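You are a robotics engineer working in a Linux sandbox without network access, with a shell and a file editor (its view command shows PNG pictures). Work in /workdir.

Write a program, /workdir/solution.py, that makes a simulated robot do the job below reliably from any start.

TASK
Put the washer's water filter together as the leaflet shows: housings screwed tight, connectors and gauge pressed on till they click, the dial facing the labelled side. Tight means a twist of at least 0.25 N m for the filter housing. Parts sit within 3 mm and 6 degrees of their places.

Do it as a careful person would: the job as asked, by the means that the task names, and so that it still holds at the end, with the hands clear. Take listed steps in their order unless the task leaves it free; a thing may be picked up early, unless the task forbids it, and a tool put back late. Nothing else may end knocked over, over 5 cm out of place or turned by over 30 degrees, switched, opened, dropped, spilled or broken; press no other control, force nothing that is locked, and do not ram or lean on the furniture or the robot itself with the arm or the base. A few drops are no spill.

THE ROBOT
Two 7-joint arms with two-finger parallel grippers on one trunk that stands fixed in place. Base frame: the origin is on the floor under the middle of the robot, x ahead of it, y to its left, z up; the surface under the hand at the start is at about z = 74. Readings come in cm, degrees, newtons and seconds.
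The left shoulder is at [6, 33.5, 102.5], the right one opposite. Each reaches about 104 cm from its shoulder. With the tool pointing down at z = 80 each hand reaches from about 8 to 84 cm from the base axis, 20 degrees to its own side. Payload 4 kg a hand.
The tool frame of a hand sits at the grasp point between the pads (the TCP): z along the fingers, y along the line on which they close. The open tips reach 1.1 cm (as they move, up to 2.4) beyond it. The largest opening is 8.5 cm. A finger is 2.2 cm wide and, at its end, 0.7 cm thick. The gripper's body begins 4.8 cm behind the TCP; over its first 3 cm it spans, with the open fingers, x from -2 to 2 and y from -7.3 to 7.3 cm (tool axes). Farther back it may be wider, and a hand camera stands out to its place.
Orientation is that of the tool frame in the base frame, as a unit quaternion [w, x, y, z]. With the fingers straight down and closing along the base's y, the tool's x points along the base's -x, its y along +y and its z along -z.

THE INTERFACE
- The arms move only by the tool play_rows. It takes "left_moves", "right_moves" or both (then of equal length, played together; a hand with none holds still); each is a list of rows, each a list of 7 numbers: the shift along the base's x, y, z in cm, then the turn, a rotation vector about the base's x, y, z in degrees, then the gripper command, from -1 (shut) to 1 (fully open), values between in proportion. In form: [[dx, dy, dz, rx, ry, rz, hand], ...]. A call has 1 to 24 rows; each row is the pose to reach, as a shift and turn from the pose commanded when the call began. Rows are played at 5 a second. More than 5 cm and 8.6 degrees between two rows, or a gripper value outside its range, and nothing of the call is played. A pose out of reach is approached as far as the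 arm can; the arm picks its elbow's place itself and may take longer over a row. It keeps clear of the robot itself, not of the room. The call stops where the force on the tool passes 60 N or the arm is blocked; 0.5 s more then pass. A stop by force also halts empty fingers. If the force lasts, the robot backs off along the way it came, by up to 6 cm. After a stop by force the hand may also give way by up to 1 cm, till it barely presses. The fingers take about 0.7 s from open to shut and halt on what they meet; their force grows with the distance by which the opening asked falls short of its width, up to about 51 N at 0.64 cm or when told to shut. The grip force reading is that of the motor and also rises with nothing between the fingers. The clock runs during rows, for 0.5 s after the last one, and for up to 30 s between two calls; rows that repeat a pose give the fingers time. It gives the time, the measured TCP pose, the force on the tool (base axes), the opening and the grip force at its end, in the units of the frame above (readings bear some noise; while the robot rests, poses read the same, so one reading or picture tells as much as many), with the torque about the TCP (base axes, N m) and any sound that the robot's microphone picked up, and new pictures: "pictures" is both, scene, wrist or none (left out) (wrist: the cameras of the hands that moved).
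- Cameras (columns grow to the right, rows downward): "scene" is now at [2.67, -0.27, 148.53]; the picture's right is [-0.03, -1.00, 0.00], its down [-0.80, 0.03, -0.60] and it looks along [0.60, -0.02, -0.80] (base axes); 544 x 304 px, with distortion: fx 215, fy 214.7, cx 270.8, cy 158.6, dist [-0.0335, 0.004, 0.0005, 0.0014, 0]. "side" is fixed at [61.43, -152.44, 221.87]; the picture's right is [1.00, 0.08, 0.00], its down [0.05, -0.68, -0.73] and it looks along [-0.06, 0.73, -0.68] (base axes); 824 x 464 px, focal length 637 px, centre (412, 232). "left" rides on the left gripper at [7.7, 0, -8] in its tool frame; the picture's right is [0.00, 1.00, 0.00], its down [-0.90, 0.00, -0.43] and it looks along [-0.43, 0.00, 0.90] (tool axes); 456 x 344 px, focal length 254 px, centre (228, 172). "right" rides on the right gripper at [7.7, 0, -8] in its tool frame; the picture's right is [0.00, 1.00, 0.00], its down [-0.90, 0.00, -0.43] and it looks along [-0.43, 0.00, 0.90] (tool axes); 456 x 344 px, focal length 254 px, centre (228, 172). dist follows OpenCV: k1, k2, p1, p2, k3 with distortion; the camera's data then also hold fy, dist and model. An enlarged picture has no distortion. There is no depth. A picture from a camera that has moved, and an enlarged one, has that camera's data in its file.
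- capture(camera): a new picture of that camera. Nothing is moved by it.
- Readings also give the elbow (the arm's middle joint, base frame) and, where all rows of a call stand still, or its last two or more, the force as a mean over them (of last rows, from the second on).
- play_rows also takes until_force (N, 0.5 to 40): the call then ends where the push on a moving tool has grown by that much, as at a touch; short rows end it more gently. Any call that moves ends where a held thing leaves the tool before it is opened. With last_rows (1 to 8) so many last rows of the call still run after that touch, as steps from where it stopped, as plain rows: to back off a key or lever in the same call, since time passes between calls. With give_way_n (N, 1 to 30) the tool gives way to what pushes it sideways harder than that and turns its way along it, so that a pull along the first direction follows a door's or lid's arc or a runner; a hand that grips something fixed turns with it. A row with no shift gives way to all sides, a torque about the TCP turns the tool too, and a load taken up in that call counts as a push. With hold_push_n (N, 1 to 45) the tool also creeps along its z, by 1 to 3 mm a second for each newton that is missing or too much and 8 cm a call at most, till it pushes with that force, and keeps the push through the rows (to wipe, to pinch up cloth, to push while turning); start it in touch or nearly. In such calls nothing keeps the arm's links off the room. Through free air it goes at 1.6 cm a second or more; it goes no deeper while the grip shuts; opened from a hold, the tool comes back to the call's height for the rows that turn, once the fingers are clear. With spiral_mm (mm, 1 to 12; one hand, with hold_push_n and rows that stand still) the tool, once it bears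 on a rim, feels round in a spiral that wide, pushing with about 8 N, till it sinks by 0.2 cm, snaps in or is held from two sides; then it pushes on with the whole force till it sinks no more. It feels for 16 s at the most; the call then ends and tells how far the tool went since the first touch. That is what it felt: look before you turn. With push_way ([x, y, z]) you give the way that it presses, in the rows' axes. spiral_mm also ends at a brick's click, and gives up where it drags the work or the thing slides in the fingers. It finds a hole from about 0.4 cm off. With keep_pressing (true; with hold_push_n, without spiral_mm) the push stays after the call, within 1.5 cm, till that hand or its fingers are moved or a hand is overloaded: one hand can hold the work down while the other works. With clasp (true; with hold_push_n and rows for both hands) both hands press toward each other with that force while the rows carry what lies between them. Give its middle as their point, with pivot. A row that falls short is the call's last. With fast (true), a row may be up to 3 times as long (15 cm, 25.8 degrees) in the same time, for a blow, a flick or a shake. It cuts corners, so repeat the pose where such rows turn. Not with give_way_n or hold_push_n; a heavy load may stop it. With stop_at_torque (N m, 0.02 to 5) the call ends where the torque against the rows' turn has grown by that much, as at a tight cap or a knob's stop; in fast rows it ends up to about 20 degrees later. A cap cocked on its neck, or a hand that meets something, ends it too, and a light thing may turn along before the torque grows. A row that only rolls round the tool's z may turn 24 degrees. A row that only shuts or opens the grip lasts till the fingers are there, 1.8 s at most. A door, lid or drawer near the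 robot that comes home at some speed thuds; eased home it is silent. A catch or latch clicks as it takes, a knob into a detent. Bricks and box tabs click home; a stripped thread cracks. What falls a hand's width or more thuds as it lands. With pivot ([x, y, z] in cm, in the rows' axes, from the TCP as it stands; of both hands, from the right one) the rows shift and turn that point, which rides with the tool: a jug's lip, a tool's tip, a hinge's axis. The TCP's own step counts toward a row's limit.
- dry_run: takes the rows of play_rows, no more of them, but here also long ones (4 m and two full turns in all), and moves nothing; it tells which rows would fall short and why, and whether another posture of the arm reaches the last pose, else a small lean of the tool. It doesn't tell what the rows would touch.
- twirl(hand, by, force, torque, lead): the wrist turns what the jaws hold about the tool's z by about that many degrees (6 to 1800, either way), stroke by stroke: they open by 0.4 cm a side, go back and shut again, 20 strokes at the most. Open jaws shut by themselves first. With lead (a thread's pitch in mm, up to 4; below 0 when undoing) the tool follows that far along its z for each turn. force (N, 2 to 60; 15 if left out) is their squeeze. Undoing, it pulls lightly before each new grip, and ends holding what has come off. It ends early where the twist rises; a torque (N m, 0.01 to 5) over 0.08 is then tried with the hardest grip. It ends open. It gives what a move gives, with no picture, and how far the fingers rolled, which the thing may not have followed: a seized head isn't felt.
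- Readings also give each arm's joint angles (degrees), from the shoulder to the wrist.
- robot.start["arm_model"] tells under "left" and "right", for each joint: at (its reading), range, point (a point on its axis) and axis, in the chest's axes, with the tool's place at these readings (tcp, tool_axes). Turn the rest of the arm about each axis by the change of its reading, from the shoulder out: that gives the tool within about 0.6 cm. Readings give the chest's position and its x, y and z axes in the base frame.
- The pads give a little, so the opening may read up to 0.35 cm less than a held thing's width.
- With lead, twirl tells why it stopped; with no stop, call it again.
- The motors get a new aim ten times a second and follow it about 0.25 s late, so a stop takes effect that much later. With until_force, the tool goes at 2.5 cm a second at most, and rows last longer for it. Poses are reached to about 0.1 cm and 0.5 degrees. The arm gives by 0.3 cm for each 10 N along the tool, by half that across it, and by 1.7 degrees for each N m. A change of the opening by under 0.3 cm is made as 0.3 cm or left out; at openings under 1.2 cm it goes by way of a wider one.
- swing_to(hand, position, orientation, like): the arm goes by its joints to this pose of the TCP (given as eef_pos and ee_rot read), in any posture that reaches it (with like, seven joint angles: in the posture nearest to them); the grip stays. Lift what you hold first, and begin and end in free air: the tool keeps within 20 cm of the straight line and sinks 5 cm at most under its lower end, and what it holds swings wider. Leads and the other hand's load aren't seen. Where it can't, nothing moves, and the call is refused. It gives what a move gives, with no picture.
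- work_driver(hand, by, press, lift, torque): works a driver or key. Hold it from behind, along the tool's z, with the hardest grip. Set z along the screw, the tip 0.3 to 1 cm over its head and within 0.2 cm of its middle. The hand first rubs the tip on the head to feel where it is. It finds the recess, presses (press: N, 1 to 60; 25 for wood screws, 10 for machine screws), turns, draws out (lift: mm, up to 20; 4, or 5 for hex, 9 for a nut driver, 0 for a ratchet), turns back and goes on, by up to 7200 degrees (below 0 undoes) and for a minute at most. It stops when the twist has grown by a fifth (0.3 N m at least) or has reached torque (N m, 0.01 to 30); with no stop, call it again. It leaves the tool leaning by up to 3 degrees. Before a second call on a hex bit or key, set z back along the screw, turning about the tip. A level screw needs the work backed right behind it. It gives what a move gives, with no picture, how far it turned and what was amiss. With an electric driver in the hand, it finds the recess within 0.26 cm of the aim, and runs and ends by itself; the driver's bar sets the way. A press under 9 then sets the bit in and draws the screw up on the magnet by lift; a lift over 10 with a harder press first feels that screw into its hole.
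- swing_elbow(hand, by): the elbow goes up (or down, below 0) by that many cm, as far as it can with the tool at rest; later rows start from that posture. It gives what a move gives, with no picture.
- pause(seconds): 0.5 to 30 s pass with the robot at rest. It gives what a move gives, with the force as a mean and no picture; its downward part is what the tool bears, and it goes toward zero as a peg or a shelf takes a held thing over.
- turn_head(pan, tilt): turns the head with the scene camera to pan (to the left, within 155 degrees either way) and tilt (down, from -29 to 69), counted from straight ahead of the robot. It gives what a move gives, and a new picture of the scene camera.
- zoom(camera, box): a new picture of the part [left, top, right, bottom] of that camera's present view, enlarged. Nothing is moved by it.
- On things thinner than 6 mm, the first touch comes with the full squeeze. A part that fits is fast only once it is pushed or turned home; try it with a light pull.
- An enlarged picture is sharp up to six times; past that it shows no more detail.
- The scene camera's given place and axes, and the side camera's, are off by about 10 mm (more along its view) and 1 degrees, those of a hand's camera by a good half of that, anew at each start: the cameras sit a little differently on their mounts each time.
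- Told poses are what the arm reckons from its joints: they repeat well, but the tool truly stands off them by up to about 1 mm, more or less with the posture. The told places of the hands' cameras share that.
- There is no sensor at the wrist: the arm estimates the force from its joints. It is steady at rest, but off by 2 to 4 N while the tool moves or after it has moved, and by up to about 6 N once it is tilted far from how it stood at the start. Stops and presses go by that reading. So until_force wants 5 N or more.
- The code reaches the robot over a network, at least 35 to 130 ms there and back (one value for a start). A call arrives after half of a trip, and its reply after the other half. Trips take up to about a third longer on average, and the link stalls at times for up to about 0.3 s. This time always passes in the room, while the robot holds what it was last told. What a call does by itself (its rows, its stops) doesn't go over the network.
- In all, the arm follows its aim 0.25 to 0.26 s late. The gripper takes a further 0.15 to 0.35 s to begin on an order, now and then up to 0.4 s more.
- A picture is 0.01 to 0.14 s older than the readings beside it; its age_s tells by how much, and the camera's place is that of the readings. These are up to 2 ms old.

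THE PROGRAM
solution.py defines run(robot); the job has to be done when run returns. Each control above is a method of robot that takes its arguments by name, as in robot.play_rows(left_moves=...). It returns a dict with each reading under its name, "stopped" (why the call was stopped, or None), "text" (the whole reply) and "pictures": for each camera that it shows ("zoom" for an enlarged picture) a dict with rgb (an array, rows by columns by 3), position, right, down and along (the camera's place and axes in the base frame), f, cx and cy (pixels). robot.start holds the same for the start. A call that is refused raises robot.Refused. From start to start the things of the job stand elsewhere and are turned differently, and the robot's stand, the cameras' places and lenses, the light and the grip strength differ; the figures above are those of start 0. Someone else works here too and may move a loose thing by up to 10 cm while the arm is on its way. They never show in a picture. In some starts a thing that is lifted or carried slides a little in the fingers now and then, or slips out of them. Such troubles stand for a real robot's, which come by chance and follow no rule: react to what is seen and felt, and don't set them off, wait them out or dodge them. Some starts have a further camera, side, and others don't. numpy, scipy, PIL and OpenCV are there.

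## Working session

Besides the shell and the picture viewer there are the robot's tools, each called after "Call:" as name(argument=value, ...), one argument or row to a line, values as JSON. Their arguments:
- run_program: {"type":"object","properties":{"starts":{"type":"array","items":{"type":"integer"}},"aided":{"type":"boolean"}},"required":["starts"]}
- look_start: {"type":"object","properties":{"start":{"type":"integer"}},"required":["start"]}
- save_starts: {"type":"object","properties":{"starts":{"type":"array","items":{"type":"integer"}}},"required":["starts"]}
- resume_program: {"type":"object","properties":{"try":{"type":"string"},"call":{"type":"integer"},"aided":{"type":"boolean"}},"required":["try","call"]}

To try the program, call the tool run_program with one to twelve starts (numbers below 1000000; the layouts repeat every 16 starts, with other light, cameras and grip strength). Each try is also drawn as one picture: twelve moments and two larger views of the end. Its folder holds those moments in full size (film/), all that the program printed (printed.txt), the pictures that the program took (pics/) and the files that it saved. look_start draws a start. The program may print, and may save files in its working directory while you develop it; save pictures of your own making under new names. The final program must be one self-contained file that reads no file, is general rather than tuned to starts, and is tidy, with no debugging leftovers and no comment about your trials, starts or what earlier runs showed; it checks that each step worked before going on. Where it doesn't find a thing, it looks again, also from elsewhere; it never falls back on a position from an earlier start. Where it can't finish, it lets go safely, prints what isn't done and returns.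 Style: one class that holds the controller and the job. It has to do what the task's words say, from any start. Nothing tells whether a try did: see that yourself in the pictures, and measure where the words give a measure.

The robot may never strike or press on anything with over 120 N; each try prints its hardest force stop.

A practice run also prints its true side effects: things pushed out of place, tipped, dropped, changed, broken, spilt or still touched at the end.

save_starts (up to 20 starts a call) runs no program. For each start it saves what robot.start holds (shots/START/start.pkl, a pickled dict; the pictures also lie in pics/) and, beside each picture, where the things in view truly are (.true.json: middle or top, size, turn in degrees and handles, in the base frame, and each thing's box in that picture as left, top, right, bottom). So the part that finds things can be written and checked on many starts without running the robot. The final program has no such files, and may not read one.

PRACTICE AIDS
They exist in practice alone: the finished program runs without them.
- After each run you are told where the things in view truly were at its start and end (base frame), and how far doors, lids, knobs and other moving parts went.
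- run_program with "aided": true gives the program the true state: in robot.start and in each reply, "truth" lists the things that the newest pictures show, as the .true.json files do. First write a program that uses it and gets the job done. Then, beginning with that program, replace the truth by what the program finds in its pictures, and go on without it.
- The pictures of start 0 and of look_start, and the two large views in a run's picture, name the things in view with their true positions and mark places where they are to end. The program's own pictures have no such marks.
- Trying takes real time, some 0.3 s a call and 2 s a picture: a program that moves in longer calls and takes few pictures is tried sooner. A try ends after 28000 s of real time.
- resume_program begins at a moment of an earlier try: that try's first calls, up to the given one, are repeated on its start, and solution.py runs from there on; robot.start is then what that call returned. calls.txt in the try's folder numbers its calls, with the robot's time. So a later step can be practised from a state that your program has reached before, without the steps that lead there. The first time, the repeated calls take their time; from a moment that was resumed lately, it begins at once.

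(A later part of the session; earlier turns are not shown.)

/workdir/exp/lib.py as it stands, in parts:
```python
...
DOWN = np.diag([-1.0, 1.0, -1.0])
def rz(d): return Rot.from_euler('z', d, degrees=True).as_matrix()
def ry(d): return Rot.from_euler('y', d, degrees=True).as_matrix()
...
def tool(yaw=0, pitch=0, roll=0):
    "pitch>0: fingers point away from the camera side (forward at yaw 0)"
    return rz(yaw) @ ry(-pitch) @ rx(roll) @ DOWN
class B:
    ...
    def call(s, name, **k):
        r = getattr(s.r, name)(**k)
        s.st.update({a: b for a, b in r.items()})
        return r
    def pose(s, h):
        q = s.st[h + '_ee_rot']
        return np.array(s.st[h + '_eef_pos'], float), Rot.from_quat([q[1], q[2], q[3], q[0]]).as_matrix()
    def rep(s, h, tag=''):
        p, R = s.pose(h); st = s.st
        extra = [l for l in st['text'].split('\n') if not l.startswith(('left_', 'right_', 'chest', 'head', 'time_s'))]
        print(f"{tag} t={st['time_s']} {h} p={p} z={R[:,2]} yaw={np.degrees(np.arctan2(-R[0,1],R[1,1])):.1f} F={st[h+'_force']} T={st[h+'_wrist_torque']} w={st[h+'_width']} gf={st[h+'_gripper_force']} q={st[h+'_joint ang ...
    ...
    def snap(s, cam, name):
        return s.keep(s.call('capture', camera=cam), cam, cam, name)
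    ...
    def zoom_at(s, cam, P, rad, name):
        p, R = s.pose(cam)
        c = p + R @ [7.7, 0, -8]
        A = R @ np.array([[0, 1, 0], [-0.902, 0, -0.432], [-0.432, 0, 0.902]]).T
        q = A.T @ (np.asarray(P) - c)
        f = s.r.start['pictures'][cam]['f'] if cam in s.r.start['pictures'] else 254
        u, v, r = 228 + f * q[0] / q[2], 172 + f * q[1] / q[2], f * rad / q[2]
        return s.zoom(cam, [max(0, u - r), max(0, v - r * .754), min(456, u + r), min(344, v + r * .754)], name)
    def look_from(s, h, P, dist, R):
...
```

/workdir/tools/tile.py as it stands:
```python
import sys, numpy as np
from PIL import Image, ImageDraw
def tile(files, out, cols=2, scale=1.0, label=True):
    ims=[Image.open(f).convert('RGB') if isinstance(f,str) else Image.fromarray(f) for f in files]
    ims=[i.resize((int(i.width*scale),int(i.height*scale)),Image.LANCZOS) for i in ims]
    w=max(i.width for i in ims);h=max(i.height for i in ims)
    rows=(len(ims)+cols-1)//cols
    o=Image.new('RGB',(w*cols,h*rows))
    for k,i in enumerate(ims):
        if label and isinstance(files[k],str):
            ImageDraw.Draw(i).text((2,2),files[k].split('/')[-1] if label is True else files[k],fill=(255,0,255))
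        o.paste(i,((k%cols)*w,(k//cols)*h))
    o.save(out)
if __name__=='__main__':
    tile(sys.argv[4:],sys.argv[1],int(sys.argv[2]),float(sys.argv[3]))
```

Call:
run_program(
  starts=[0],
  aided=true,
)

```text
start 0: the program ran to its end; ended at 33 s after 39 calls; force stops 0; side effects: none; picture: runs/003_start0/film.png
truly, at the start (base frame, cm): sealing ring middle [67.5, 10.7, 75.4], turned -90.0 degrees; sediment cartridge middle [72.0, -33.7, 78.0], turned 159.0 degrees; sealing ring middle [67.5, 2.0, 75.4], turned -90.0 degrees; carbon cartridge middle [78.9, -28.6, 78.0], turned -29.0 degrees; sealing ring middle [67.5, -6.7, 75.4], turned -90.0 degrees; resin cartridge middle [62.5, -31.5, 78.0], turned -56.0 degrees; mesh strainer middle [49.5, -31.3, 75.6], turned 34.0 degrees; filter housing middle [40.3, 6.8, 76.8], turned 65.0 degrees; filter housing middle [58.2, 25.2, 76.8], turned -79.0 degrees; filter housing middle [73.2, 33.5, 76.8], turned 87.0 degrees; inlet connector middle [77.0, -41.1, 75.4], turned 151.0 degrees; outlet connector middle [34.4, -26.0, 75.4], turned -124.0 degrees; pressure gauge middle [41.5, -5.4, 75.0], turned 3.0 degrees; leaflet middle [86.5, -1.4, 87.3], turned -79.0 degrees
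truly, at the end (base frame, cm): sealing ring middle [67.5, 10.7, 75.4], turned -90.0 degrees; sediment cartridge middle [72.0, -33.7, 78.0], turned 159.0 degrees; sealing ring middle [67.5, 2.0, 75.4], turned -90.0 degrees; carbon cartridge middle [78.9, -28.6, 78.0], turned -29.0 degrees; sealing ring middle [67.5, -6.7, 75.4], turned -90.0 degrees; resin cartridge middle [62.5, -31.5, 78.0], turned -56.0 degrees; mesh strainer middle [49.5, -31.3, 75.6], turned 34.0 degrees; filter housing middle [40.3, 6.8, 76.8], turned 65.0 degrees; filter housing middle [58.2, 25.2, 76.8], turned -79.0 degrees; filter housing middle [73.2, 33.5, 76.8], turned 87.0 degrees; inlet connector middle [77.0, -41.1, 75.4], turned 151.0 degrees; outlet connector middle [34.4, -26.0, 75.4], turned -124.0 degrees; pressure gauge middle [41.5, -5.4, 75.0], turned 3.0 degrees; leaflet middle [86.5, -1.4, 87.3], turned -79.0 degrees
: 90, 'foot_top_z': [74.0, 76.0]}, {'name': 'leaflet', 'centre': [86.5, -1.4, 87.3], 'size': [42.0, 19.3, 26.5], 'yaw': -79.0, 'tilt': 0, 'foot_top_z': [74.0, 100.5]}], 'pictures': {}}
{'stopped': None, 'text': 'right hand would fall short: row 1 (row 1: joint 6, 7 at its end (1 is at the shoulder); short by 1.1 cm and 0.0 degrees; another posture of the arm reaches the last pose)', 'right hand would fall short': 'row 1 (row 1: joint 6, 7 at its end (1 is at the shoulder); short by 1.1 cm and 0.0 degrees; another posture of the arm reaches the last pose)', 'truth': [{'name': 'sealing ring', 'centre': [67.5, 10.7, 75.4], 'size': [5.5, 5.5, 0.5], 'yaw': -90.0, 'tilt': 0, 'foot_top_z': [75.2, 75.7]}, {'name': 'sediment cartridge', 'centre': [72.0, -33.7, 78.0], 'size': [3.8, 3.8, 8.0], 'yaw': 159.0, 'tilt': 0, 'foot_top_z': [74.0, 82.0]}, {'name': 'sealing ring', 'centre':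 [67.5, 2.0, 75.4], 'size': [5.5, 5.5, 0.5], 'yaw': -90.0, 'tilt': 0, 'foot_top_z': [75.2, 75.7]}, {'name': 'carbon cartridge', 'centre': [78.9, -28.6, 78.0], 'size': [3.8, 3.8, 8.0], 'yaw': -29.0, 'tilt': 0, 'foot_top_z': [74.0, 82.0]}, {'name': 'sealing ring', 'centre': [67.5, -6.7, 75.4], 'size': [5.5, 5.5, 0.5], 'yaw': -90.0, 'tilt': 0, 'foot_top_z': [75.2, 75.7]}, {'name': 'resin cartridge', 'centre': [62.5, -31.5, 78.0], 'size': [3.8, 3.8, 8.0], 'yaw': -56.0, 'tilt': 0, 'foot_top_z': [74.0, 82.0]}, {'name': 'mesh strainer', 'centre': [49.5, -31.3, 75.6], 'size': [1.4, 1.4, 3.2], 'yaw': 34.0, 'tilt': 0, 'foot_top_z': [74.0, 77.2]}, {'name': 'filter housing', 'centre': [40.3, 6.8, 76.8], 'size': [5.7, 5.7, 9.7], 'yaw': 65.0, 'tilt': 92, 'foot_top_z': [73.7, 79.8]}, {'name': 'filter housing', 'centre': [58.2, 25.2, 76.8], 'size': [5.7, 5.7, 9.7], 'yaw': -79.0, 'tilt': 92, 'foot_top_z': [73.7, 79.8]}, {'name': 'filter housing', 'centre': [73.2, 33.5, 76.8], 'size': [5.7, 5.7, 9.7], 'yaw': 87.0, 'tilt': 92, 'foot_top_z': [73.7, 79.8]}, {'name': 'inlet connector', 'centre': [77.0, -41.1, 75.4], 'size': [2.8, 2.8, 6.0], 'yaw': 151.0, 'tilt': 90, 'foot_top_z': [74.0, 76.8]}, {'name': 'outlet connector', 'centre': [34.4, -26.0, 75.4], 'size': [2.8, 2.8, 6.0], 'yaw': -124.0, 'tilt': 90, 'foot_top_z': [74.0, 76.8]}, {'name': 'pressure gauge', 'centre': [41.5, -5.4, 75.0], 'size': [4.2, 2.0, 6.7], 'yaw': 3.0, 'tilt': 90, 'foot_top_z': [74.0, 76.0]}, {'name': 'leaflet', 'centre': [86.5, -1.4, 87.3], 'size': [42.0, 19.3, 26.5], 'yaw': -79.0, 'tilt': 0, 'foot_top_z': [74.0, 100.5]}], 'pictures': {}}
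```

```bash
cd /workdir; R=runs/003_start0; cut -c1-330 $R/printed.txt; python3 tools/tile.py view/a.png 3 1.2 $R/fing_open.png $R/fing_4.png $R/fing_0.png $R/gauge1.png $R/str1.png $R/out1.png;  python3 tools/tile.py view/b.png 3 1.0 $R/m0.png $R/m0a.png $R/m0b.png $R/m1.png $R/m1a.png $R/m1b.png $R/m2.png $R/m2a.png $R/m2b.png
```

```text
 t=1.9 left p=[ 44.95  35.   107.99] z=[ 0.  0. -1.] yaw=-0.2 F=[1.1, -0.4, 0.3] T=[0.06, 0.18, -0.04] w=8.51 gf=0.1 q=[-31.8, 14.2, -37.2, 87.0, 8.7, 81.8, 174.3] stop=None ["left joints allow a turn about the tool's z of: [0.0, -360.0]"]
 t=3.6 right p=[ 49.25 -23.12 104.41] z=[ 0.  0. -1.] yaw=-0.0 F=[0.4, 0.2, -0.2] T=[-0.02, 0.11, 0.03] w=4.03 gf=0.1 q=[-26.1, 32.4, -66.1, 82.4, 29.6, 83.9, 140.4] stop=None ["right joints allow a turn about the tool's z of: [350.0, -60.0]"]
 t=5.2 right p=[ 49.25 -23.12 104.41] z=[ 0.  0. -1.] yaw=-0.0 F=[0.4, 0.2, -0.3] T=[-0.02, 0.12, 0.02] w=0.0 gf=34.0 q=[-26.1, 32.4, -66.1, 82.4, 29.6, 83.9, 140.4] stop=None ["right joints allow a turn about the tool's z of: [350.0, -60.0]"]
5.6351587772369385
 t=9.4 right p=[41.75 -5.41 86.98] z=[-0.17  0.   -0.99] yaw=0.2 F=[-1.0, -0.5, 1.3] T=[0.07, -0.26, -0.03] w=8.51 gf=0.0 q=[2.9, 48.5, -55.3, 90.8, 33.4, 68.0, 115.2] stop=None ["right joints allow a turn about the tool's z of: [360.0, -90.0]"]
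 t=12.1 right p=[ 42.38 -31.27  87.56] z=[ 0.34 -0.   -0.94] yaw=-0.3 F=[-0.3, -0.6, -1.8] T=[-0.02, -0.03, -0.03] w=8.51 gf=0.0 q=[-37.2, 20.6, -50.6, 134.2, 58.8, 22.1, 117.4] stop=None ["right joints allow a turn about the tool's z of: [360.0, -70.0]"]
 t=14.4 right p=[ 34.05 -26.05  89.24] z=[-0.18  0.   -0.98] yaw=-0.1 F=[-1.2, 0.8, -0.1] T=[-0.09, -0.15, 0.0] w=8.51 gf=0.0 q=[-35.1, 34.1, -66.7, 117.7, 29.8, 60.9, 132.1] stop=None ["right joints allow a turn about the tool's z of: [360.0, -90.0]"]
(0, -25) t=17.8 right p=[ 58.48 -11.36  96.82] z=[-0.4   0.   -0.92] yaw=0.1 F=[-1.6, 0.0, -0.3] T=[-0.05, -0.17, -0.04] w=8.51 gf=0.0 q=[13.6, 63.4, -28.1, 22.8, 14.4, 117.3, 152.7] stop=None ['right hand out of reach, approached as far as the arm can: row 8 (row 8: joint 6 at its end (1 is at the shoulder); short by 2.8 cm and
14.860678672790527
(0, 30) t=20.9 right p=[ 43.43 -10.07  91.9 ] z=[ 0.5  -0.   -0.86] yaw=-0.0 F=[0.5, -0.4, -0.4] T=[-0.06, 0.1, -0.03] w=8.51 gf=0.0 q=[34.3, 17.0, -14.7, 123.7, 57.6, 31.4, 84.3] stop=None ["right joints allow a turn about the tool's z of: [360.0, -100.0]"]
18.059958457946777
(45, 0) t=23.8 right p=[ 53.78 -13.67  97.04] z=[-0.  0. -1.] yaw=45.0 F=[-2.4, 0.0, -1.0] T=[-0.16, -0.29, -0.07] w=8.51 gf=0.1 q=[-7.7, 43.4, -58.1, 76.7, 36.3, 79.3, 175.5] stop=None ["right joints allow a turn about the tool's z of: [360.0, -10.0]"]
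21.209614276885986
(-30, 10) t=26.9 right p=[50.14 -5.8  95.89] z=[ 0.14 -0.09 -0.99] yaw=-30.3 F=[-0.2, -0.6, -0.7] T=[-0.03, 0.04, 0.04] w=8.51 gf=0.0 q=[15.5, 34.6, -35.9, 82.9, 31.2, 68.7, 92.1] stop=None ["right joints allow a turn about the tool's z of: [340.0, -100.0]"]
24.28977870941162
(90, 0) t=31.4 right p=[ 55.9  -13.39  96.74] z=[ 0.04  0.01 -1.  ] yaw=66.5 F=[-0.5, 0.2, -1.5] T=[-0.16, 0.02, 0.12] w=8.51 gf=0.0 q=[-7.4, 77.8, -117.0, 75.6, 86.4, 117.4, 175.1] stop=None ['right hand out of reach, approached as far as the arm can: row 14 (row 14: joint 6, 7 at its end (1 is at the shoulder); short by 1.0 cm
28.06014323234558
(150, 0) t=32.6 right p=[ 55.82 -13.36  96.77] z=[ 0.05  0.01 -1.  ] yaw=66.9 F=[-0.6, -0.2, -1.3] T=[-0.12, -0.05, -0.05] w=8.51 gf=0.1 q=[-7.5, 77.8, -117.0, 75.8, 86.3, 117.4, 175.3] stop=None ['right hand out of reach, approached as far as the arm can: row 1 (row 1: joint 6, 7 at its end (1 is at the shoulder); short by 0.6 
29.982484579086304
{'stopped': None, 'text': 'right hand would fall short: row 1, 2 (row 1: joint 6, 7 at its end (1 is at the shoulder); short by 59.8 cm and 0.0 degrees; another posture of the arm reaches the last pose)', 'right hand would fall short': 'row 1, 2 (row 1: joint 6, 7 at its end (1 is at the shoulder); short by 59.8 cm and 0.0 degre
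{'stopped': None, 'text': 'right hand would fall short: row 1 (row 1: joint 6, 7 at its end (1 is at the shoulder); short by 1.1 cm and 0.0 degrees; another posture of the arm reaches the last pose)', 'right hand would fall short': 'row 1 (row 1: joint 6, 7 at its end (1 is at the shoulder); short by 1.1 cm and 0.0 degrees; anot
```

View /workdir/view/a.png

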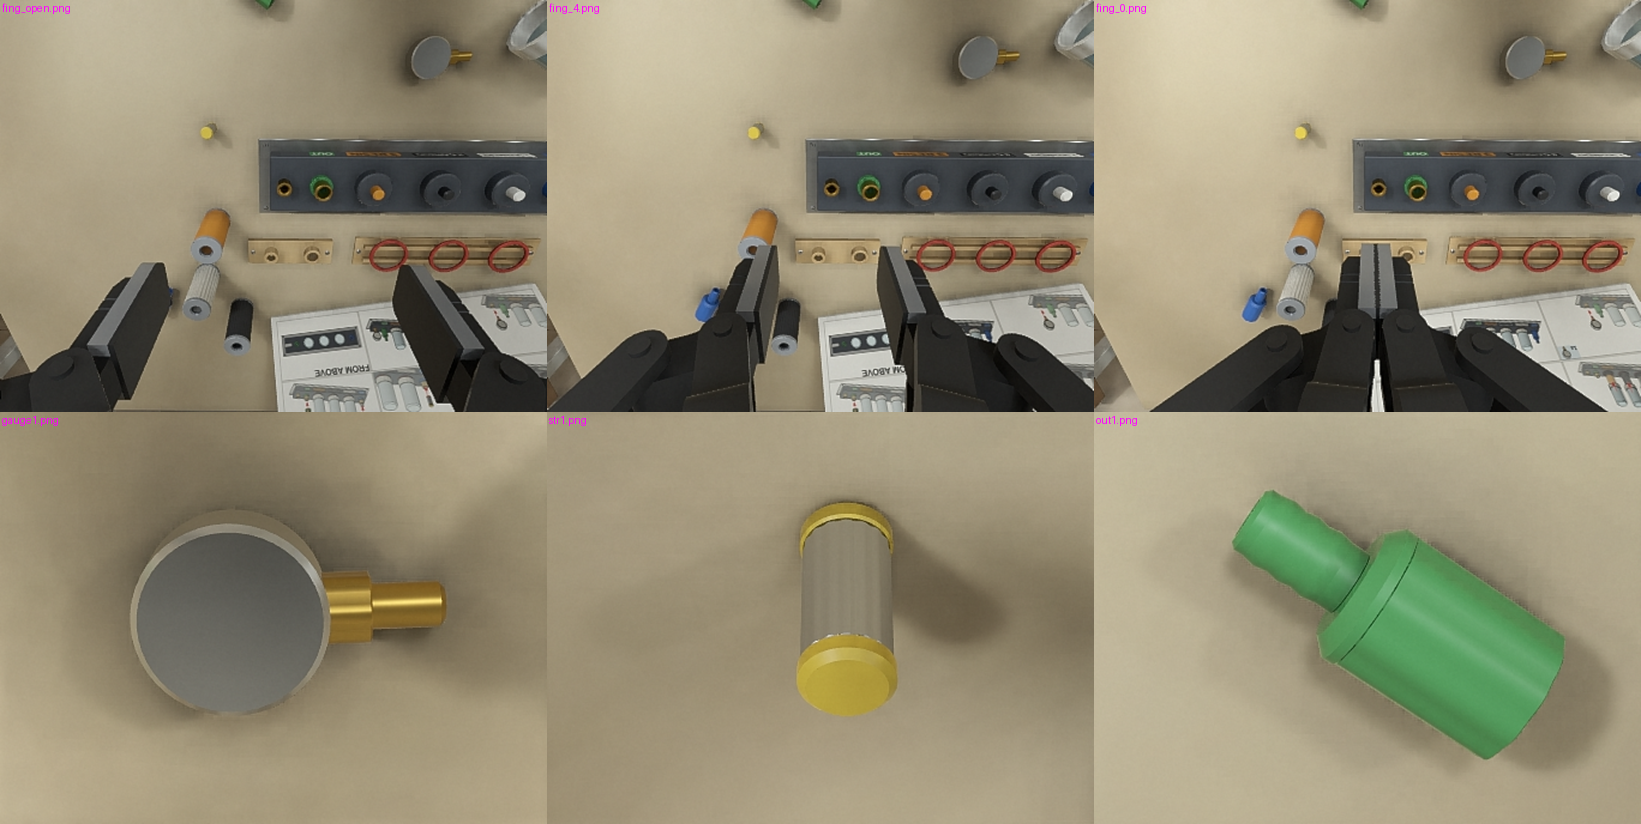

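View /workdir/view/b.png

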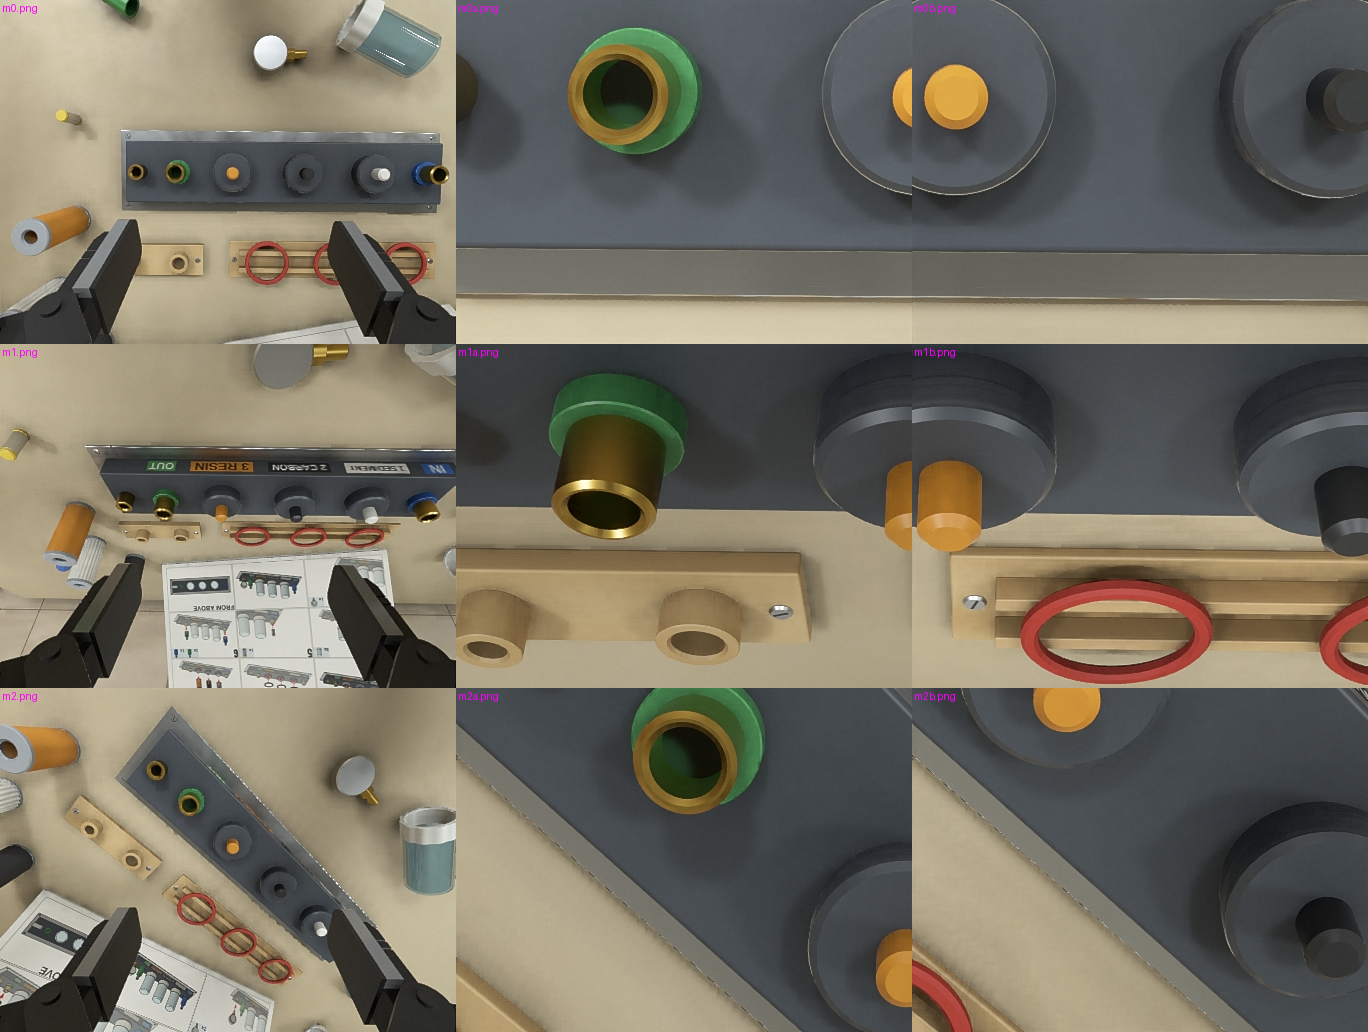

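```bash
cd /workdir
cat > exp/kin.py <<'EOF'
def turn_matrices(axis, angles):
    k = np.array([[0, -axis[2], axis[1]], [axis[2], 0, -axis[0]], [-axis[1], axis[0], 0]])
    a = np.radians(angles)[:, None, None]
    return np.eye(3) + np.sin(a) * k + (1 - np.cos(a)) * (k @ k)
class Kin:
    def __init__(s, start, h):
        m = start['arm_model'][h]; C = np.array(start['chest axes']).T; c = np.array(start['chest position'])
        s.at = np.array(m['at']); s.lim = np.array(m['range'])
        s.pt = np.array(m['point']) @ C.T + c
        s.ax = np.array(m['axis']) @ C.T; s.ax /= np.linalg.norm(s.ax, axis=1)[:, None]
        s.tcp = C @ m['tcp'] + c; s.R = Rot.from_matrix(C @ np.array(m['tool_axes']).T).as_matrix(); s.side = 1 if h == 'left' else -1
    def fk(s, q):
        q = np.atleast_2d(q); n = len(q); R = np.tile(np.eye(3), (n, 1, 1)); t = np.zeros((n, 3)); P = []; A = []
        for j in range(7):
            P.append(R @ s.pt[j] + t); A.append(R @ s.ax[j])
            R2 = R @ turn_matrices(s.ax[j], q[:, j] - s.at[j]); t = P[-1] - R2 @ s.pt[j]; R = R2
        return R @ s.tcp + t, R @ s.R, np.stack(P, 1), np.stack(A, 1)
EOF
python3 - <<'EOF'
exec(open('/workdir/exp/lib.py').read()); exec(open('/workdir/exp/kin.py').read())
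for n in (0,5):
  st=pickle.load(open(f'/workdir/shots/{n}/start.pkl','rb'))
  for h in ('left','right'):
    k=Kin(st,h)
    p,R,P,A=k.fk(np.zeros(7)); print(h,p,'\n',R[0],'\n',np.c_[P[0],A[0]])
st=pickle.load(open(f'/workdir/shots/0/start.pkl','rb'));k=Kin(st,'right')
for q,p in [([2.9, 48.5, -55.3, 90.8, 33.4, 68.0, 115.2],[41.75,-5.41,86.98]),([34.3, 17.0, -14.7, 123.7, 57.6, 31.4, 84.3],[ 43.43,-10.07,91.9]),([-7.4, 77.8, -117.0, 75.6, 86.4, 117.4, 175.1],[55.9,-13.39,96.74])]:
    print(k.fk(q)[0]-p)
for n in range(16):
  st=pickle.load(open(f'/workdir/shots/{n}/start.pkl','rb'))
  print(n, st['left_joint angles'], st['right_joint angles'], [ (k,v['f']) for k,v in st['pictures'].items()])
EOF
grep -o "out of reach.*" runs/003_start0/printed.txt | cut -c1-400
```

```text
left [[  6.    32.86 206.93]] 
 [[-1.  0.  0.]
 [-0. -1.  0.]
 [ 0.  0.  1.]] 
 [[  5.99  32.98  89.64   0.     0.    -1.  ]
 [  5.99  33.52 102.48  -0.     1.     0.  ]
 [  5.99  34.16 123.51   0.     0.     1.  ]
 [  5.99  33.52 144.55  -0.     1.    -0.  ]
 [  5.99  32.88 165.39   0.     0.     1.  ]
 [  6.    32.87 175.98  -0.     1.    -0.  ]
 [  6.    32.85 192.72   0.     0.     1.  ]]
right [[  6.01 -32.88 206.94]] 
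 [[-1.  0. -0.]
 [-0. -1.  0.]
 [-0.  0.  1.]] 
 [[  6.01 -33.02  89.64   0.     0.     1.  ]
 [  6.01 -33.55 102.48  -0.     1.     0.  ]
 [  6.02 -34.2  123.52  -0.    -0.    -1.  ]
 [  6.02 -33.56 144.56  -0.     1.    -0.  ]
 [  6.01 -32.92 165.4    0.    -0.    -1.  ]
 [  6.01 -32.9  175.99  -0.     1.    -0.  ]
 [  6.01 -32.88 192.74   0.    -0.    -1.  ]]
left [[  5.98  32.87 206.93]] 
 [[-1. -0. -0.]
 [ 0. -1.  0.]
 [-0.  0.  1.]] 
 [[  5.99  33.01  89.63   0.     0.    -1.  ]
 [  5.99  33.55 102.47   0.     1.     0.  ]
 [  6.    34.19 123.51  -0.     0.     1.  ]
 [  6.    33.54 144.54   0.     1.    -0.  ]
 [  5.99  32.91 165.38  -0.     0.     1.  ]
 [  5.99  32.89 175.98   0.     1.    -0.  ]
 [  5.99  32.87 192.72  -0.     0.     1.  ]]
right [[  5.99 -32.85 206.93]] 
 [[-1. -0. -0.]
 [ 0. -1. -0.]
 [-0. -0.  1.]] 
 [[  5.99 -32.99  89.63   0.     0.     1.  ]
 [  6.   -33.53 102.47  -0.     1.     0.  ]
 [  5.99 -34.16 123.51   0.     0.    -1.  ]
 [  5.99 -33.53 144.54   0.     1.     0.  ]
 [  5.98 -32.89 165.39   0.     0.    -1.  ]
 [  5.98 -32.87 175.98   0.     1.    -0.  ]
 [  5.99 -32.85 192.73   0.     0.    -1.  ]]
[[ 0.03 -0.07 -0.03]]
[[0.01 0.06 0.06]]
[[-0.02  0.05 -0.02]]
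0 [3.8, 33.3, -36.1, 71.2, 19.2, 81.4, 142.0] [-26.1, 32.4, -66.1, 82.4, 29.6, 83.9, 140.4] [('scene', 215.0), ('right', 253.7), ('left', 253.7), ('side', 637.4)]
1 [-18.0, 24.4, -46.7, 81.5, 17.8, 81.6, 151.5] [-4.0, 17.5, -40.3, 81.2, 11.2, 85.3, 144.2] [('scene', 259.1), ('right', 253.7), ('left', 253.7), ('side', 637.4)]
2 [6.3, 17.9, -29.2, 79.1, 8.7, 85.3, 144.9] [-39.9, 27.8, -74.1, 82.2, 26.7, 89.5, 147.5] [('scene', 241.6), ('right', 253.7), ('left', 253.7)]
3 [-5.9, 18.8, -23.9, 82.6, 7.6, 80.2, 161.9] [-17.1, 31.5, -55.5, 80.7, 25.9, 81.1, 141.7] [('scene', 256.8), ('right', 253.7), ('left', 253.7), ('side', 637.4)]
4 [-27.6, 38.5, -72.5, 86.8, 36.9, 81.7, 133.3] [-26.1, 18.2, -63.1, 86.6, 16.2, 85.0, 142.6] [('scene', 205.2), ('right', 253.7), ('left', 253.7)]
5 [-27.7, 24.8, -57.7, 81.3, 20.9, 85.2, 150.7] [9.1, 21.5, -31.8, 75.0, 11.2, 86.5, 140.1] [('scene', 206.8), ('right', 253.7), ('left', 253.7), ('side', 637.4)]
6 [24.2, 23.4, -15.6, 67.0, 6.2, 90.3, 141.3] [120.4, -34.6, 81.7, 90.9, 34.3, 93.9, 142.2] [('scene', 261.5), ('right', 253.7), ('left', 253.7), ('side', 637.4)]
7 [-8.4, 27.5, -41.5, 76.9, 18.0, 82.1, 147.7] [-8.3, 18.8, -44.7, 88.1, 13.4, 78.5, 142.6] [('scene', 251.8), ('right', 253.7), ('left', 253.7)]
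8 [-3.8, 15.5, -36.8, 82.7, 9.3, 84.9, 147.1] [-20.8, 31.9, -56.8, 86.4, 27.0, 76.4, 141.6] [('scene', 234.6), ('right', 253.7), ('left', 253.7)]
9 [7.6, 20.0, -30.6, 79.1, 10.1, 83.6, 142.2] [-37.0, 39.3, -67.3, 81.8, 36.1, 82.4, 149.9] [('scene', 223.2), ('right', 253.7), ('left', 253.7), ('side', 637.4)]
10 [-10.1, 17.7, -46.1, 85.5, 12.8, 82.2, 143.6] [-23.0, 18.3, -59.8, 87.6, 15.8, 83.2, 142.6] [('scene', 212.4), ('right', 253.7), ('left', 253.7)]
11 [6.0, 33.8, -33.3, 71.9, 18.2, 79.3, 141.9] [-41.6, 37.0, -83.8, 89.7, 36.9, 86.4, 136.7] [('scene', 231.7), ('right', 253.7), ('left', 253.7), ('side', 637.4)]
12 [6.8, 19.6, -30.0, 83.0, 9.8, 80.0, 142.9] [-52.5, 29.3, -86.7, 84.6, 29.3, 93.1, 148.1] [('scene', 227.9), ('right', 253.7), ('left', 253.7)]
13 [3.7, 28.4, -26.9, 76.9, 12.7, 77.7, 149.5] [-41.5, 32.5, -72.5, 86.1, 31.0, 83.9, 148.4] [('scene', 220.1), ('right', 253.7), ('left', 253.7)]
14 [7.0, 19.1, -30.3, 77.6, 9.6, 85.7, 143.3] [-40.2, 18.3, -76.3, 88.6, 17.9, 86.9, 143.7] [('scene', 208.8), ('right', 253.7), ('left', 253.7)]
15 [8.1, 33.4, -30.7, 69.0, 16.4, 81.8, 142.9] [-25.3, 30.2, -58.0, 89.2, 26.2, 75.1, 144.0] [('scene', 249.9), ('right', 253.7), ('left', 253.7), ('side', 637.4)]
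out of reach, approached as far as the arm can: row 8 (row 8: joint 6 at its end (1 is at the shoulder); short by 2.8 cm and 1.0 degrees)', "right joints allow a turn about the tool's z of: [340.0, -20.0]"]
out of reach, approached as far as the arm can: row 14 (row 14: joint 6, 7 at its end (1 is at the shoulder); short by 1.0 cm and 9.0 degrees)', "right joints allow a turn about the tool's z of: [360.0, 0.0]"]
out of reach, approached as far as the arm can: row 1 (row 1: joint 6, 7 at its end (1 is at the shoulder); short by 0.6 cm and 7.0 degrees)', "right joints allow a turn about the tool's z of: [360.0, 0.0]"]
```

```bash
cd /workdir; cat > exp/kin.py <<'EOF'
def ik(h, p, R, swivels=(0,)):
    side = 1 if h == 'left' else -1
    S = np.array([6, 33.5 * side, 102.48]); L1, L2, L3 = 42.07, 31.43, 30.95
    d = np.asarray(p) - L3 * R[:, 2] - S; D = np.linalg.norm(d); u = d / D
    if D > L1 + L2 - .3: return []
    a = (L1 ** 2 - L2 ** 2 + D * D) / (2 * D); r = np.sqrt(L1 ** 2 - a * a)
    up = np.array([0, 0, 1.]) - u[2] * u; up /= np.linalg.norm(up); out = np.cross(up, u) * side
    res = []
    for sw in swivels:
        E = a * u + r * (np.cos(np.radians(sw)) * up + np.sin(np.radians(sw)) * out)
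        z = E / L1; x = d - z * (d @ z); x /= np.linalg.norm(x)
        R3 = np.c_[x, np.cross(z, x), z]
        q4 = np.degrees(np.arccos((d - E) @ z / L2))
        A = Rot.from_matrix(R3).as_euler('ZYZ', degrees=True)
        W = Rot.from_matrix((R3 @ ry(q4)).T @ R @ rz(180)).as_euler('ZYZ', degrees=True)
        res.append(np.array([-A[0] * side, A[1], A[2] * side, q4, W[0] * side, W[1], W[2] * side]))
    return res
def quat(R):
    q = Rot.from_matrix(R).as_quat(); return [float(q[3]), float(q[0]), float(q[1]), float(q[2])]
def swing(b, h, p, R, sw=20):
    q = ik(h, p, R, (sw,))
    if not q: print('no ik', p); return None
    t = b.st['time_s']
    try:
        r = b.call('swing_to', hand=h, position=[float(x) for x in p], orientation=quat(R), like=[float(x) for x in q[0]])
        b.rep(h, f'swing like={q[0]} dt={r["time_s"]-t:.1f} err={b.pose(h)[0]-p}\n   ')
        return r
    except b.r.Refused as e:
        print('REFUSED', p, q[0], e)
def cam_pose(P, dist, R):
    return np.asarray(P, float) - R @ np.array([-0.432, 0, 0.902]) * dist - R @ np.array([7.7, 0, -8])
EOF
python3 - <<'EOF'
exec(open('/workdir/exp/lib.py').read()); exec(open('/workdir/exp/kin.py').read())
st=pickle.load(open(f'/workdir/shots/0/start.pkl','rb'))
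def ray(c,u,v):
    p=st['pictures'][c]; d=np.array(p['along'])+np.array(p['right'])*(u-p['cx'])/p['f']+np.array(p['down'])*(v-p['cy'])/p['f']; return np.array(p['position']),d/np.linalg.norm(d)
def tri(*rs):
    A=sum(np.eye(3)-np.outer(d,d) for o,d in rs); b=sum((np.eye(3)-np.outer(d,d))@o for o,d in rs); return np.linalg.solve(A,b)
for a,b in [((315,161),(37,147)),((372,161),(101,147)),((430,162),(168,147))]: print(tri(ray('right',*a),ray('left',*b)))
for c,a in [('right',(237,157)),('right',(268,160)),('left',(220,146))]:
    o,d=ray(c,*a); print(o+d*(80.5-o[2])/d[2])
for c,a in [('right',(226,215)),('right',(260,214))]:
    o,d=ray(c,*a); print(o+d*(76-o[2])/d[2])
print(ik('right',[49.23,-23.09,104.42],DOWN,(0,20,40)))
print(ik('left',[52.83,12.5,102.34],DOWN,(0,20,40)))
EOF
```

```text
[ 55.56 -11.22  80.22]
[55.61 -3.29 80.14]
[55.82  5.01 79.87]
[ 54.5  -22.01  80.5 ]
[ 54.94 -17.78  80.5 ]
[55.77 11.58 80.5 ]
[ 67.16 -23.58  76.  ]
[ 66.96 -17.71  76.  ]
[array([ 13.54,  19.14,  -0.  ,  83.46,   0.  ,  77.4 , 166.46]), array([-15.48,  23.46, -43.69,  83.46,  16.24,  79.55, 151.22]), array([-28.23,  33.01, -71.53,  83.46,  31.22,  85.64, 137.31])]
[array([ 24.15,  29.1 ,  -0.  ,  71.81,   0.  ,  79.09, 155.85]), array([  5.38,  32.01, -33.59,  71.81,  17.27,  81.1 , 142.48]), array([ -6.25,  39.31, -60.44,  71.81,  33.5 ,  86.83, 130.39])]
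```

```bash
cd /workdir; cat > exp/e2.py <<'EOF'
def run(robot):
    b = B(robot)
    swing(b, 'left', [35, 42, 108], tool(-20))
    h = 'right'
    F = dict(g=[55.5, -22, 78.5], o=[55.5, -17.5, 79], b3=[55.5, -11, 78.5], b2=[55.5, -3, 78.5], b1=[55.5, 5, 78.5], i=[55.5, 11.5, 79], s1=[67.5, -23.5, 75.5], s2=[67.5, -17.5, 75.5], r3=[67.5, -6.7, 75.4], r1=[67.5, 10.7, 75.4])
    for k, (yaw, pitch) in enumerate([(0, 30), (0, 0), (-90, 0), (-180, -15), (-270, 10)]):
        R = tool(yaw, pitch)
        if swing(b, h, cam_pose([57, -14, 78], 30, R), R) is None: continue
        b.snap(h, f'r{k}')
        for n in ('g', 'o', 'b3', 'b2') + (('s1', 's2', 'r3') if k in (1, 3, 4) else ()):
            b.zoom_at(h, F[n], 4.2, f'r{k}{n}')
    swing(b, h, [40, -40, 108], tool(0))
    h = 'left'
    for k, (yaw, pitch) in enumerate([(-20, 30), (-20, 0), (-90, 0), (-180, -15), (-270, 0)]):
        R = tool(yaw, pitch)
        if swing(b, h, cam_pose([57, 5, 78], 30, R), R) is None: continue
        b.snap(h, f'l{k}')
        for n in ('i', 'b1', 'b2') + (('r1',) if k in (1, 3) else ()):
            b.zoom_at(h, F[n], 4.2, f'l{k}{n}')
        if k in (0, 2, 4):
            b.zoom_at(h, [58.2, 25.2, 76.8], 8, f'l{k}h2'); b.zoom_at(h, [40.3, 6.8, 76.8], 8, f'l{k}h1')
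EOF
sed -i 's/        return s.zoom(cam, \[max/        if not (5 < u < 451 and 5 < v < 339): print("not in view", name); return\n        return s.zoom(cam, [max/' exp/lib.py
cat exp/lib.py exp/kin.py exp/e2.py > solution.py
```

```text
(no output)
```

Call:
run_program(
  starts=[0],
)

```text
start 0: the program ran to its end; ended at 106 s after 73 calls; force stops 0; side effects: none; picture: runs/004_start0/film.png
truly, at the start (base frame, cm): sealing ring middle [67.5, 10.7, 75.4], turned -90.0 degrees; sediment cartridge middle [72.0, -33.7, 78.0], turned 159.0 degrees; sealing ring middle [67.5, 2.0, 75.4], turned -90.0 degrees; carbon cartridge middle [78.9, -28.6, 78.0], turned -29.0 degrees; sealing ring middle [67.5, -6.7, 75.4], turned -90.0 degrees; resin cartridge middle [62.5, -31.5, 78.0], turned -56.0 degrees; mesh strainer middle [49.5, -31.3, 75.6], turned 34.0 degrees; filter housing middle [40.3, 6.8, 76.8], turned 65.0 degrees; filter housing middle [58.2, 25.2, 76.8], turned -79.0 degrees; filter housing middle [73.2, 33.5, 76.8], turned 87.0 degrees; inlet connector middle [77.0, -41.1, 75.4], turned 151.0 degrees; outlet connector middle [34.4, -26.0, 75.4], turned -124.0 degrees; pressure gauge middle [41.5, -5.4, 75.0], turned 3.0 degrees; leaflet middle [86.5, -1.4, 87.3], turned -79.0 degrees
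truly, at the end (base frame, cm): sealing ring middle [67.5, 10.7, 75.4], turned -90.0 degrees; sediment cartridge middle [72.0, -33.7, 78.0], turned 159.0 degrees; sealing ring middle [67.5, 2.0, 75.4], turned -90.0 degrees; carbon cartridge middle [78.9, -28.6, 78.0], turned -29.0 degrees; sealing ring middle [67.5, -6.7, 75.4], turned -90.0 degrees; resin cartridge middle [62.5, -31.5, 78.0], turned -56.0 degrees; mesh strainer middle [49.5, -31.3, 75.6], turned 34.0 degrees; filter housing middle [40.3, 6.8, 76.8], turned 65.0 degrees; filter housing middle [58.2, 25.2, 76.8], turned -79.0 degrees; filter housing middle [73.2, 33.5, 76.8], turned 87.0 degrees; inlet connector middle [77.0, -41.1, 75.4], turned 151.0 degrees; outlet connector middle [34.4, -26.0, 75.4], turned -124.0 degrees; pressure gauge middle [41.5, -5.4, 75.0], turned 3.0 degrees; leaflet middle [86.5, -1.4, 87.3], turned -79.0 degrees
11.97  40.71 -28.57  65.23  18.57  78.32  51.71] dt=6.7 err=[ 0.   -0.01  0.02]
    t=31.3 right p=[57.   -8.75 97.08] z=[ 0.  0. -1.] yaw=-89.8 F=[-0.9, 0.0, -0.9] T=[-0.12, -0.1, -0.03] w=8.51 gf=0.1 q=[11.9, 41.0, -27.6, 65.2, 18.2, 77.8, 52.6] stop=None []
swing like=[  0.67  29.94 -37.22  87.45  30.41  58.09 -46.19] dt=6.5 err=[ 0.   -0.05 -0.03]
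    t=37.8 right p=[ 57.15 -14.05  97.74] z=[ 0.26  0.   -0.97] yaw=-179.8 F=[0.1, -0.1, -1.3] T=[-0.16, 0.05, 0.02] w=8.51 gf=0.0 q=[1.5, 30.2, -34.6, 86.9, 28.8, 57.3, -43.8] stop=None []
swing like=[ -12.76   34.98  -32.75   80.33    9.14   66.85 -108.05] dt=5.2 err=[ 0.02 -0.03 -0.04]
    t=43.0 right p=[ 57.02 -22.52  95.82] z=[-0.    0.18 -0.98] yaw=90.3 F=[-0.1, 0.9, -0.9] T=[-0.15, -0.02, 0.02] w=8.51 gf=0.0 q=[-12.9, 35.8, -32.0, 79.5, 8.9, 66.9, -106.7] stop=None []
swing like=[-72.61  13.99 -76.96  94.98  13.75  82.04 174.09] dt=16.0 err=[ 0.04 -0.05 -0.02]
    t=59.0 right p=[ 40.04 -40.05 107.98] z=[-0.  0. -1.] yaw=-0.2 F=[0.4, 0.9, 0.1] T=[-0.22, 0.07, -0.06] w=8.51 gf=0.0 q=[-71.2, 19.9, -79.9, 93.2, 19.6, 83.6, 169.4] stop=None []
swing like=[ -5.54  21.29 -55.73 127.72  73.21  30.5   93.27] dt=13.1 err=[0.04 0.05 0.02]
    t=72.1 left p=[43.8   9.87 91.9 ] z=[ 0.47 -0.17 -0.86] yaw=-19.8 F=[1.2, -0.5, 0.1] T=[0.12, 0.21, 0.05] w=8.51 gf=0.0 q=[-5.2, 22.2, -53.8, 127.1, 74.9, 29.6, 92.9] stop=None []
swing like=[ 12.94  36.38 -31.33  74.02  18.65  74.61 155.83] dt=4.9 err=[ 0.03  0.01 -0.02]
    t=77.0 left p=[52.09  6.81 97.04] z=[ 0. -0. -1.] yaw=-20.1 F=[0.8, 0.6, 0.6] T=[-0.06, 0.26, -0.04] w=8.51 gf=0.1 q=[12.1, 37.1, -32.0, 73.9, 19.4, 74.3, 156.1] stop=None []
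swing like=[   9.99   39.86  -29.05   66.96   18.59   77.58 -127.22] dt=15.8 err=[-0.05 -0.   -0.04]
    t=92.8 left p=[56.95 10.26 97.02] z=[ 0. -0. -1.] yaw=-90.2 F=[0.9, -0.3, -0.6] T=[0.05, 0.29, 0.02] w=8.51 gf=0.0 q=[10.1, 40.0, -27.7, 67.1, 17.9, 76.8, -125.9] stop=None []
not in view l2h2
swing like=[ 14.74  34.74 -32.65  78.    31.31  63.09 -53.06] dt=5.4 err=[0.03 0.   0.02]
    t=98.2 left p=[57.18  5.   97.79] z=[ 0.26 -0.   -0.97] yaw=180.0 F=[1.0, -0.4, 0.2] T=[0.02, 0.33, -0.01] w=8.51 gf=0.1 q=[14.4, 35.2, -32.3, 77.8, 31.3, 62.5, -52.4] stop=None []
swing like=[ 23.48  47.1  -25.52  51.82  18.49  84.33  46.62] dt=6.6 err=[0.   0.02 0.02]
    t=104.8 left p=[57.   -0.24 97.08] z=[ 0.  0. -1.] yaw=90.0 F=[0.8, 0.0, -0.1] T=[0.03, 0.31, -0.12] w=8.51 gf=0.0 q=[22.7, 47.4, -26.4, 52.3, 19.4, 83.7, 46.6] stop=None []
```

```bash
cd /workdir; R=$(ls -d runs/* | tail -1); cut -c1-250 $R/printed.txt | sed 's/F=.*gf=[0-9.]* //'
```

```text
swing like=[-102.89   12.89 -101.91  101.22   12.74   81.69 -161.19] dt=15.6 err=[ 0.02  0.02 -0.01]
    t=15.6 left p=[ 35.02  42.02 107.99] z=[-0. -0. -1.] yaw=-20.2 q=[-95.4, 9.6, -87.5, 99.3, 9.7, 80.6, -153.4] stop=None []
swing like=[ -2.96  20.83 -57.11 128.75  71.26  42.22  73.7 ] dt=4.1 err=[-0.01 -0.01 -0.02]
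    t=19.7 right p=[ 42.9  -14.01  91.86] z=[ 0.5   0.   -0.86] yaw=-0.1 q=[-3.6, 22.7, -57.2, 128.2, 73.7, 42.8, 72.8] stop=None []
swing like=[  2.23  32.34 -34.67  82.03  18.72  71.42 141.31] dt=4.9 err=[0.03 0.   0.  ]
    t=24.6 right p=[ 51.77 -14.    97.06] z=[ 0.  0. -1.] yaw=-0.2 q=[1.2, 33.4, -35.7, 81.5, 19.9, 71.5, 141.0] stop=None []
swing like=[ 11.97  40.71 -28.57  65.23  18.57  78.32  51.71] dt=6.7 err=[ 0.   -0.01  0.02]
    t=31.3 right p=[57.   -8.75 97.08] z=[ 0.  0. -1.] yaw=-89.8 q=[11.9, 41.0, -27.6, 65.2, 18.2, 77.8, 52.6] stop=None []
swing like=[  0.67  29.94 -37.22  87.45  30.41  58.09 -46.19] dt=6.5 err=[ 0.   -0.05 -0.03]
    t=37.8 right p=[ 57.15 -14.05  97.74] z=[ 0.26  0.   -0.97] yaw=-179.8 q=[1.5, 30.2, -34.6, 86.9, 28.8, 57.3, -43.8] stop=None []
swing like=[ -12.76   34.98  -32.75   80.33    9.14   66.85 -108.05] dt=5.2 err=[ 0.02 -0.03 -0.04]
    t=43.0 right p=[ 57.02 -22.52  95.82] z=[-0.    0.18 -0.98] yaw=90.3 q=[-12.9, 35.8, -32.0, 79.5, 8.9, 66.9, -106.7] stop=None []
swing like=[-72.61  13.99 -76.96  94.98  13.75  82.04 174.09] dt=16.0 err=[ 0.04 -0.05 -0.02]
    t=59.0 right p=[ 40.04 -40.05 107.98] z=[-0.  0. -1.] yaw=-0.2 q=[-71.2, 19.9, -79.9, 93.2, 19.6, 83.6, 169.4] stop=None []
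swing like=[ -5.54  21.29 -55.73 127.72  73.21  30.5   93.27] dt=13.1 err=[0.04 0.05 0.02]
    t=72.1 left p=[43.8   9.87 91.9 ] z=[ 0.47 -0.17 -0.86] yaw=-19.8 q=[-5.2, 22.2, -53.8, 127.1, 74.9, 29.6, 92.9] stop=None []
swing like=[ 12.94  36.38 -31.33  74.02  18.65  74.61 155.83] dt=4.9 err=[ 0.03  0.01 -0.02]
    t=77.0 left p=[52.09  6.81 97.04] z=[ 0. -0. -1.] yaw=-20.1 q=[12.1, 37.1, -32.0, 73.9, 19.4, 74.3, 156.1] stop=None []
swing like=[   9.99   39.86  -29.05   66.96   18.59   77.58 -127.22] dt=15.8 err=[-0.05 -0.   -0.04]
    t=92.8 left p=[56.95 10.26 97.02] z=[ 0. -0. -1.] yaw=-90.2 q=[10.1, 40.0, -27.7, 67.1, 17.9, 76.8, -125.9] stop=None []
not in view l2h2
swing like=[ 14.74  34.74 -32.65  78.    31.31  63.09 -53.06] dt=5.4 err=[0.03 0.   0.02]
    t=98.2 left p=[57.18  5.   97.79] z=[ 0.26 -0.   -0.97] yaw=180.0 q=[14.4, 35.2, -32.3, 77.8, 31.3, 62.5, -52.4] stop=None []
swing like=[ 23.48  47.1  -25.52  51.82  18.49  84.33  46.62] dt=6.6 err=[0.   0.02 0.02]
    t=104.8 left p=[57.   -0.24 97.08] z=[ 0.  0. -1.] yaw=90.0 q=[22.7, 47.4, -26.4, 52.3, 19.4, 83.7, 46.6] stop=None []
```

```bash
cd /workdir; R=runs/004_start0; python3 tools/tile.py view/a.png 4 1.0 $R/r0g.png $R/r0o.png $R/r0b3.png $R/l0i.png $R/r1s1.png $R/r1s2.png $R/r3r3.png $R/r3b2.png $R/l0h2.png $R/l0h1.png $R/l2h1.png $R/l4h2.png
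```

```text
(no output)
```

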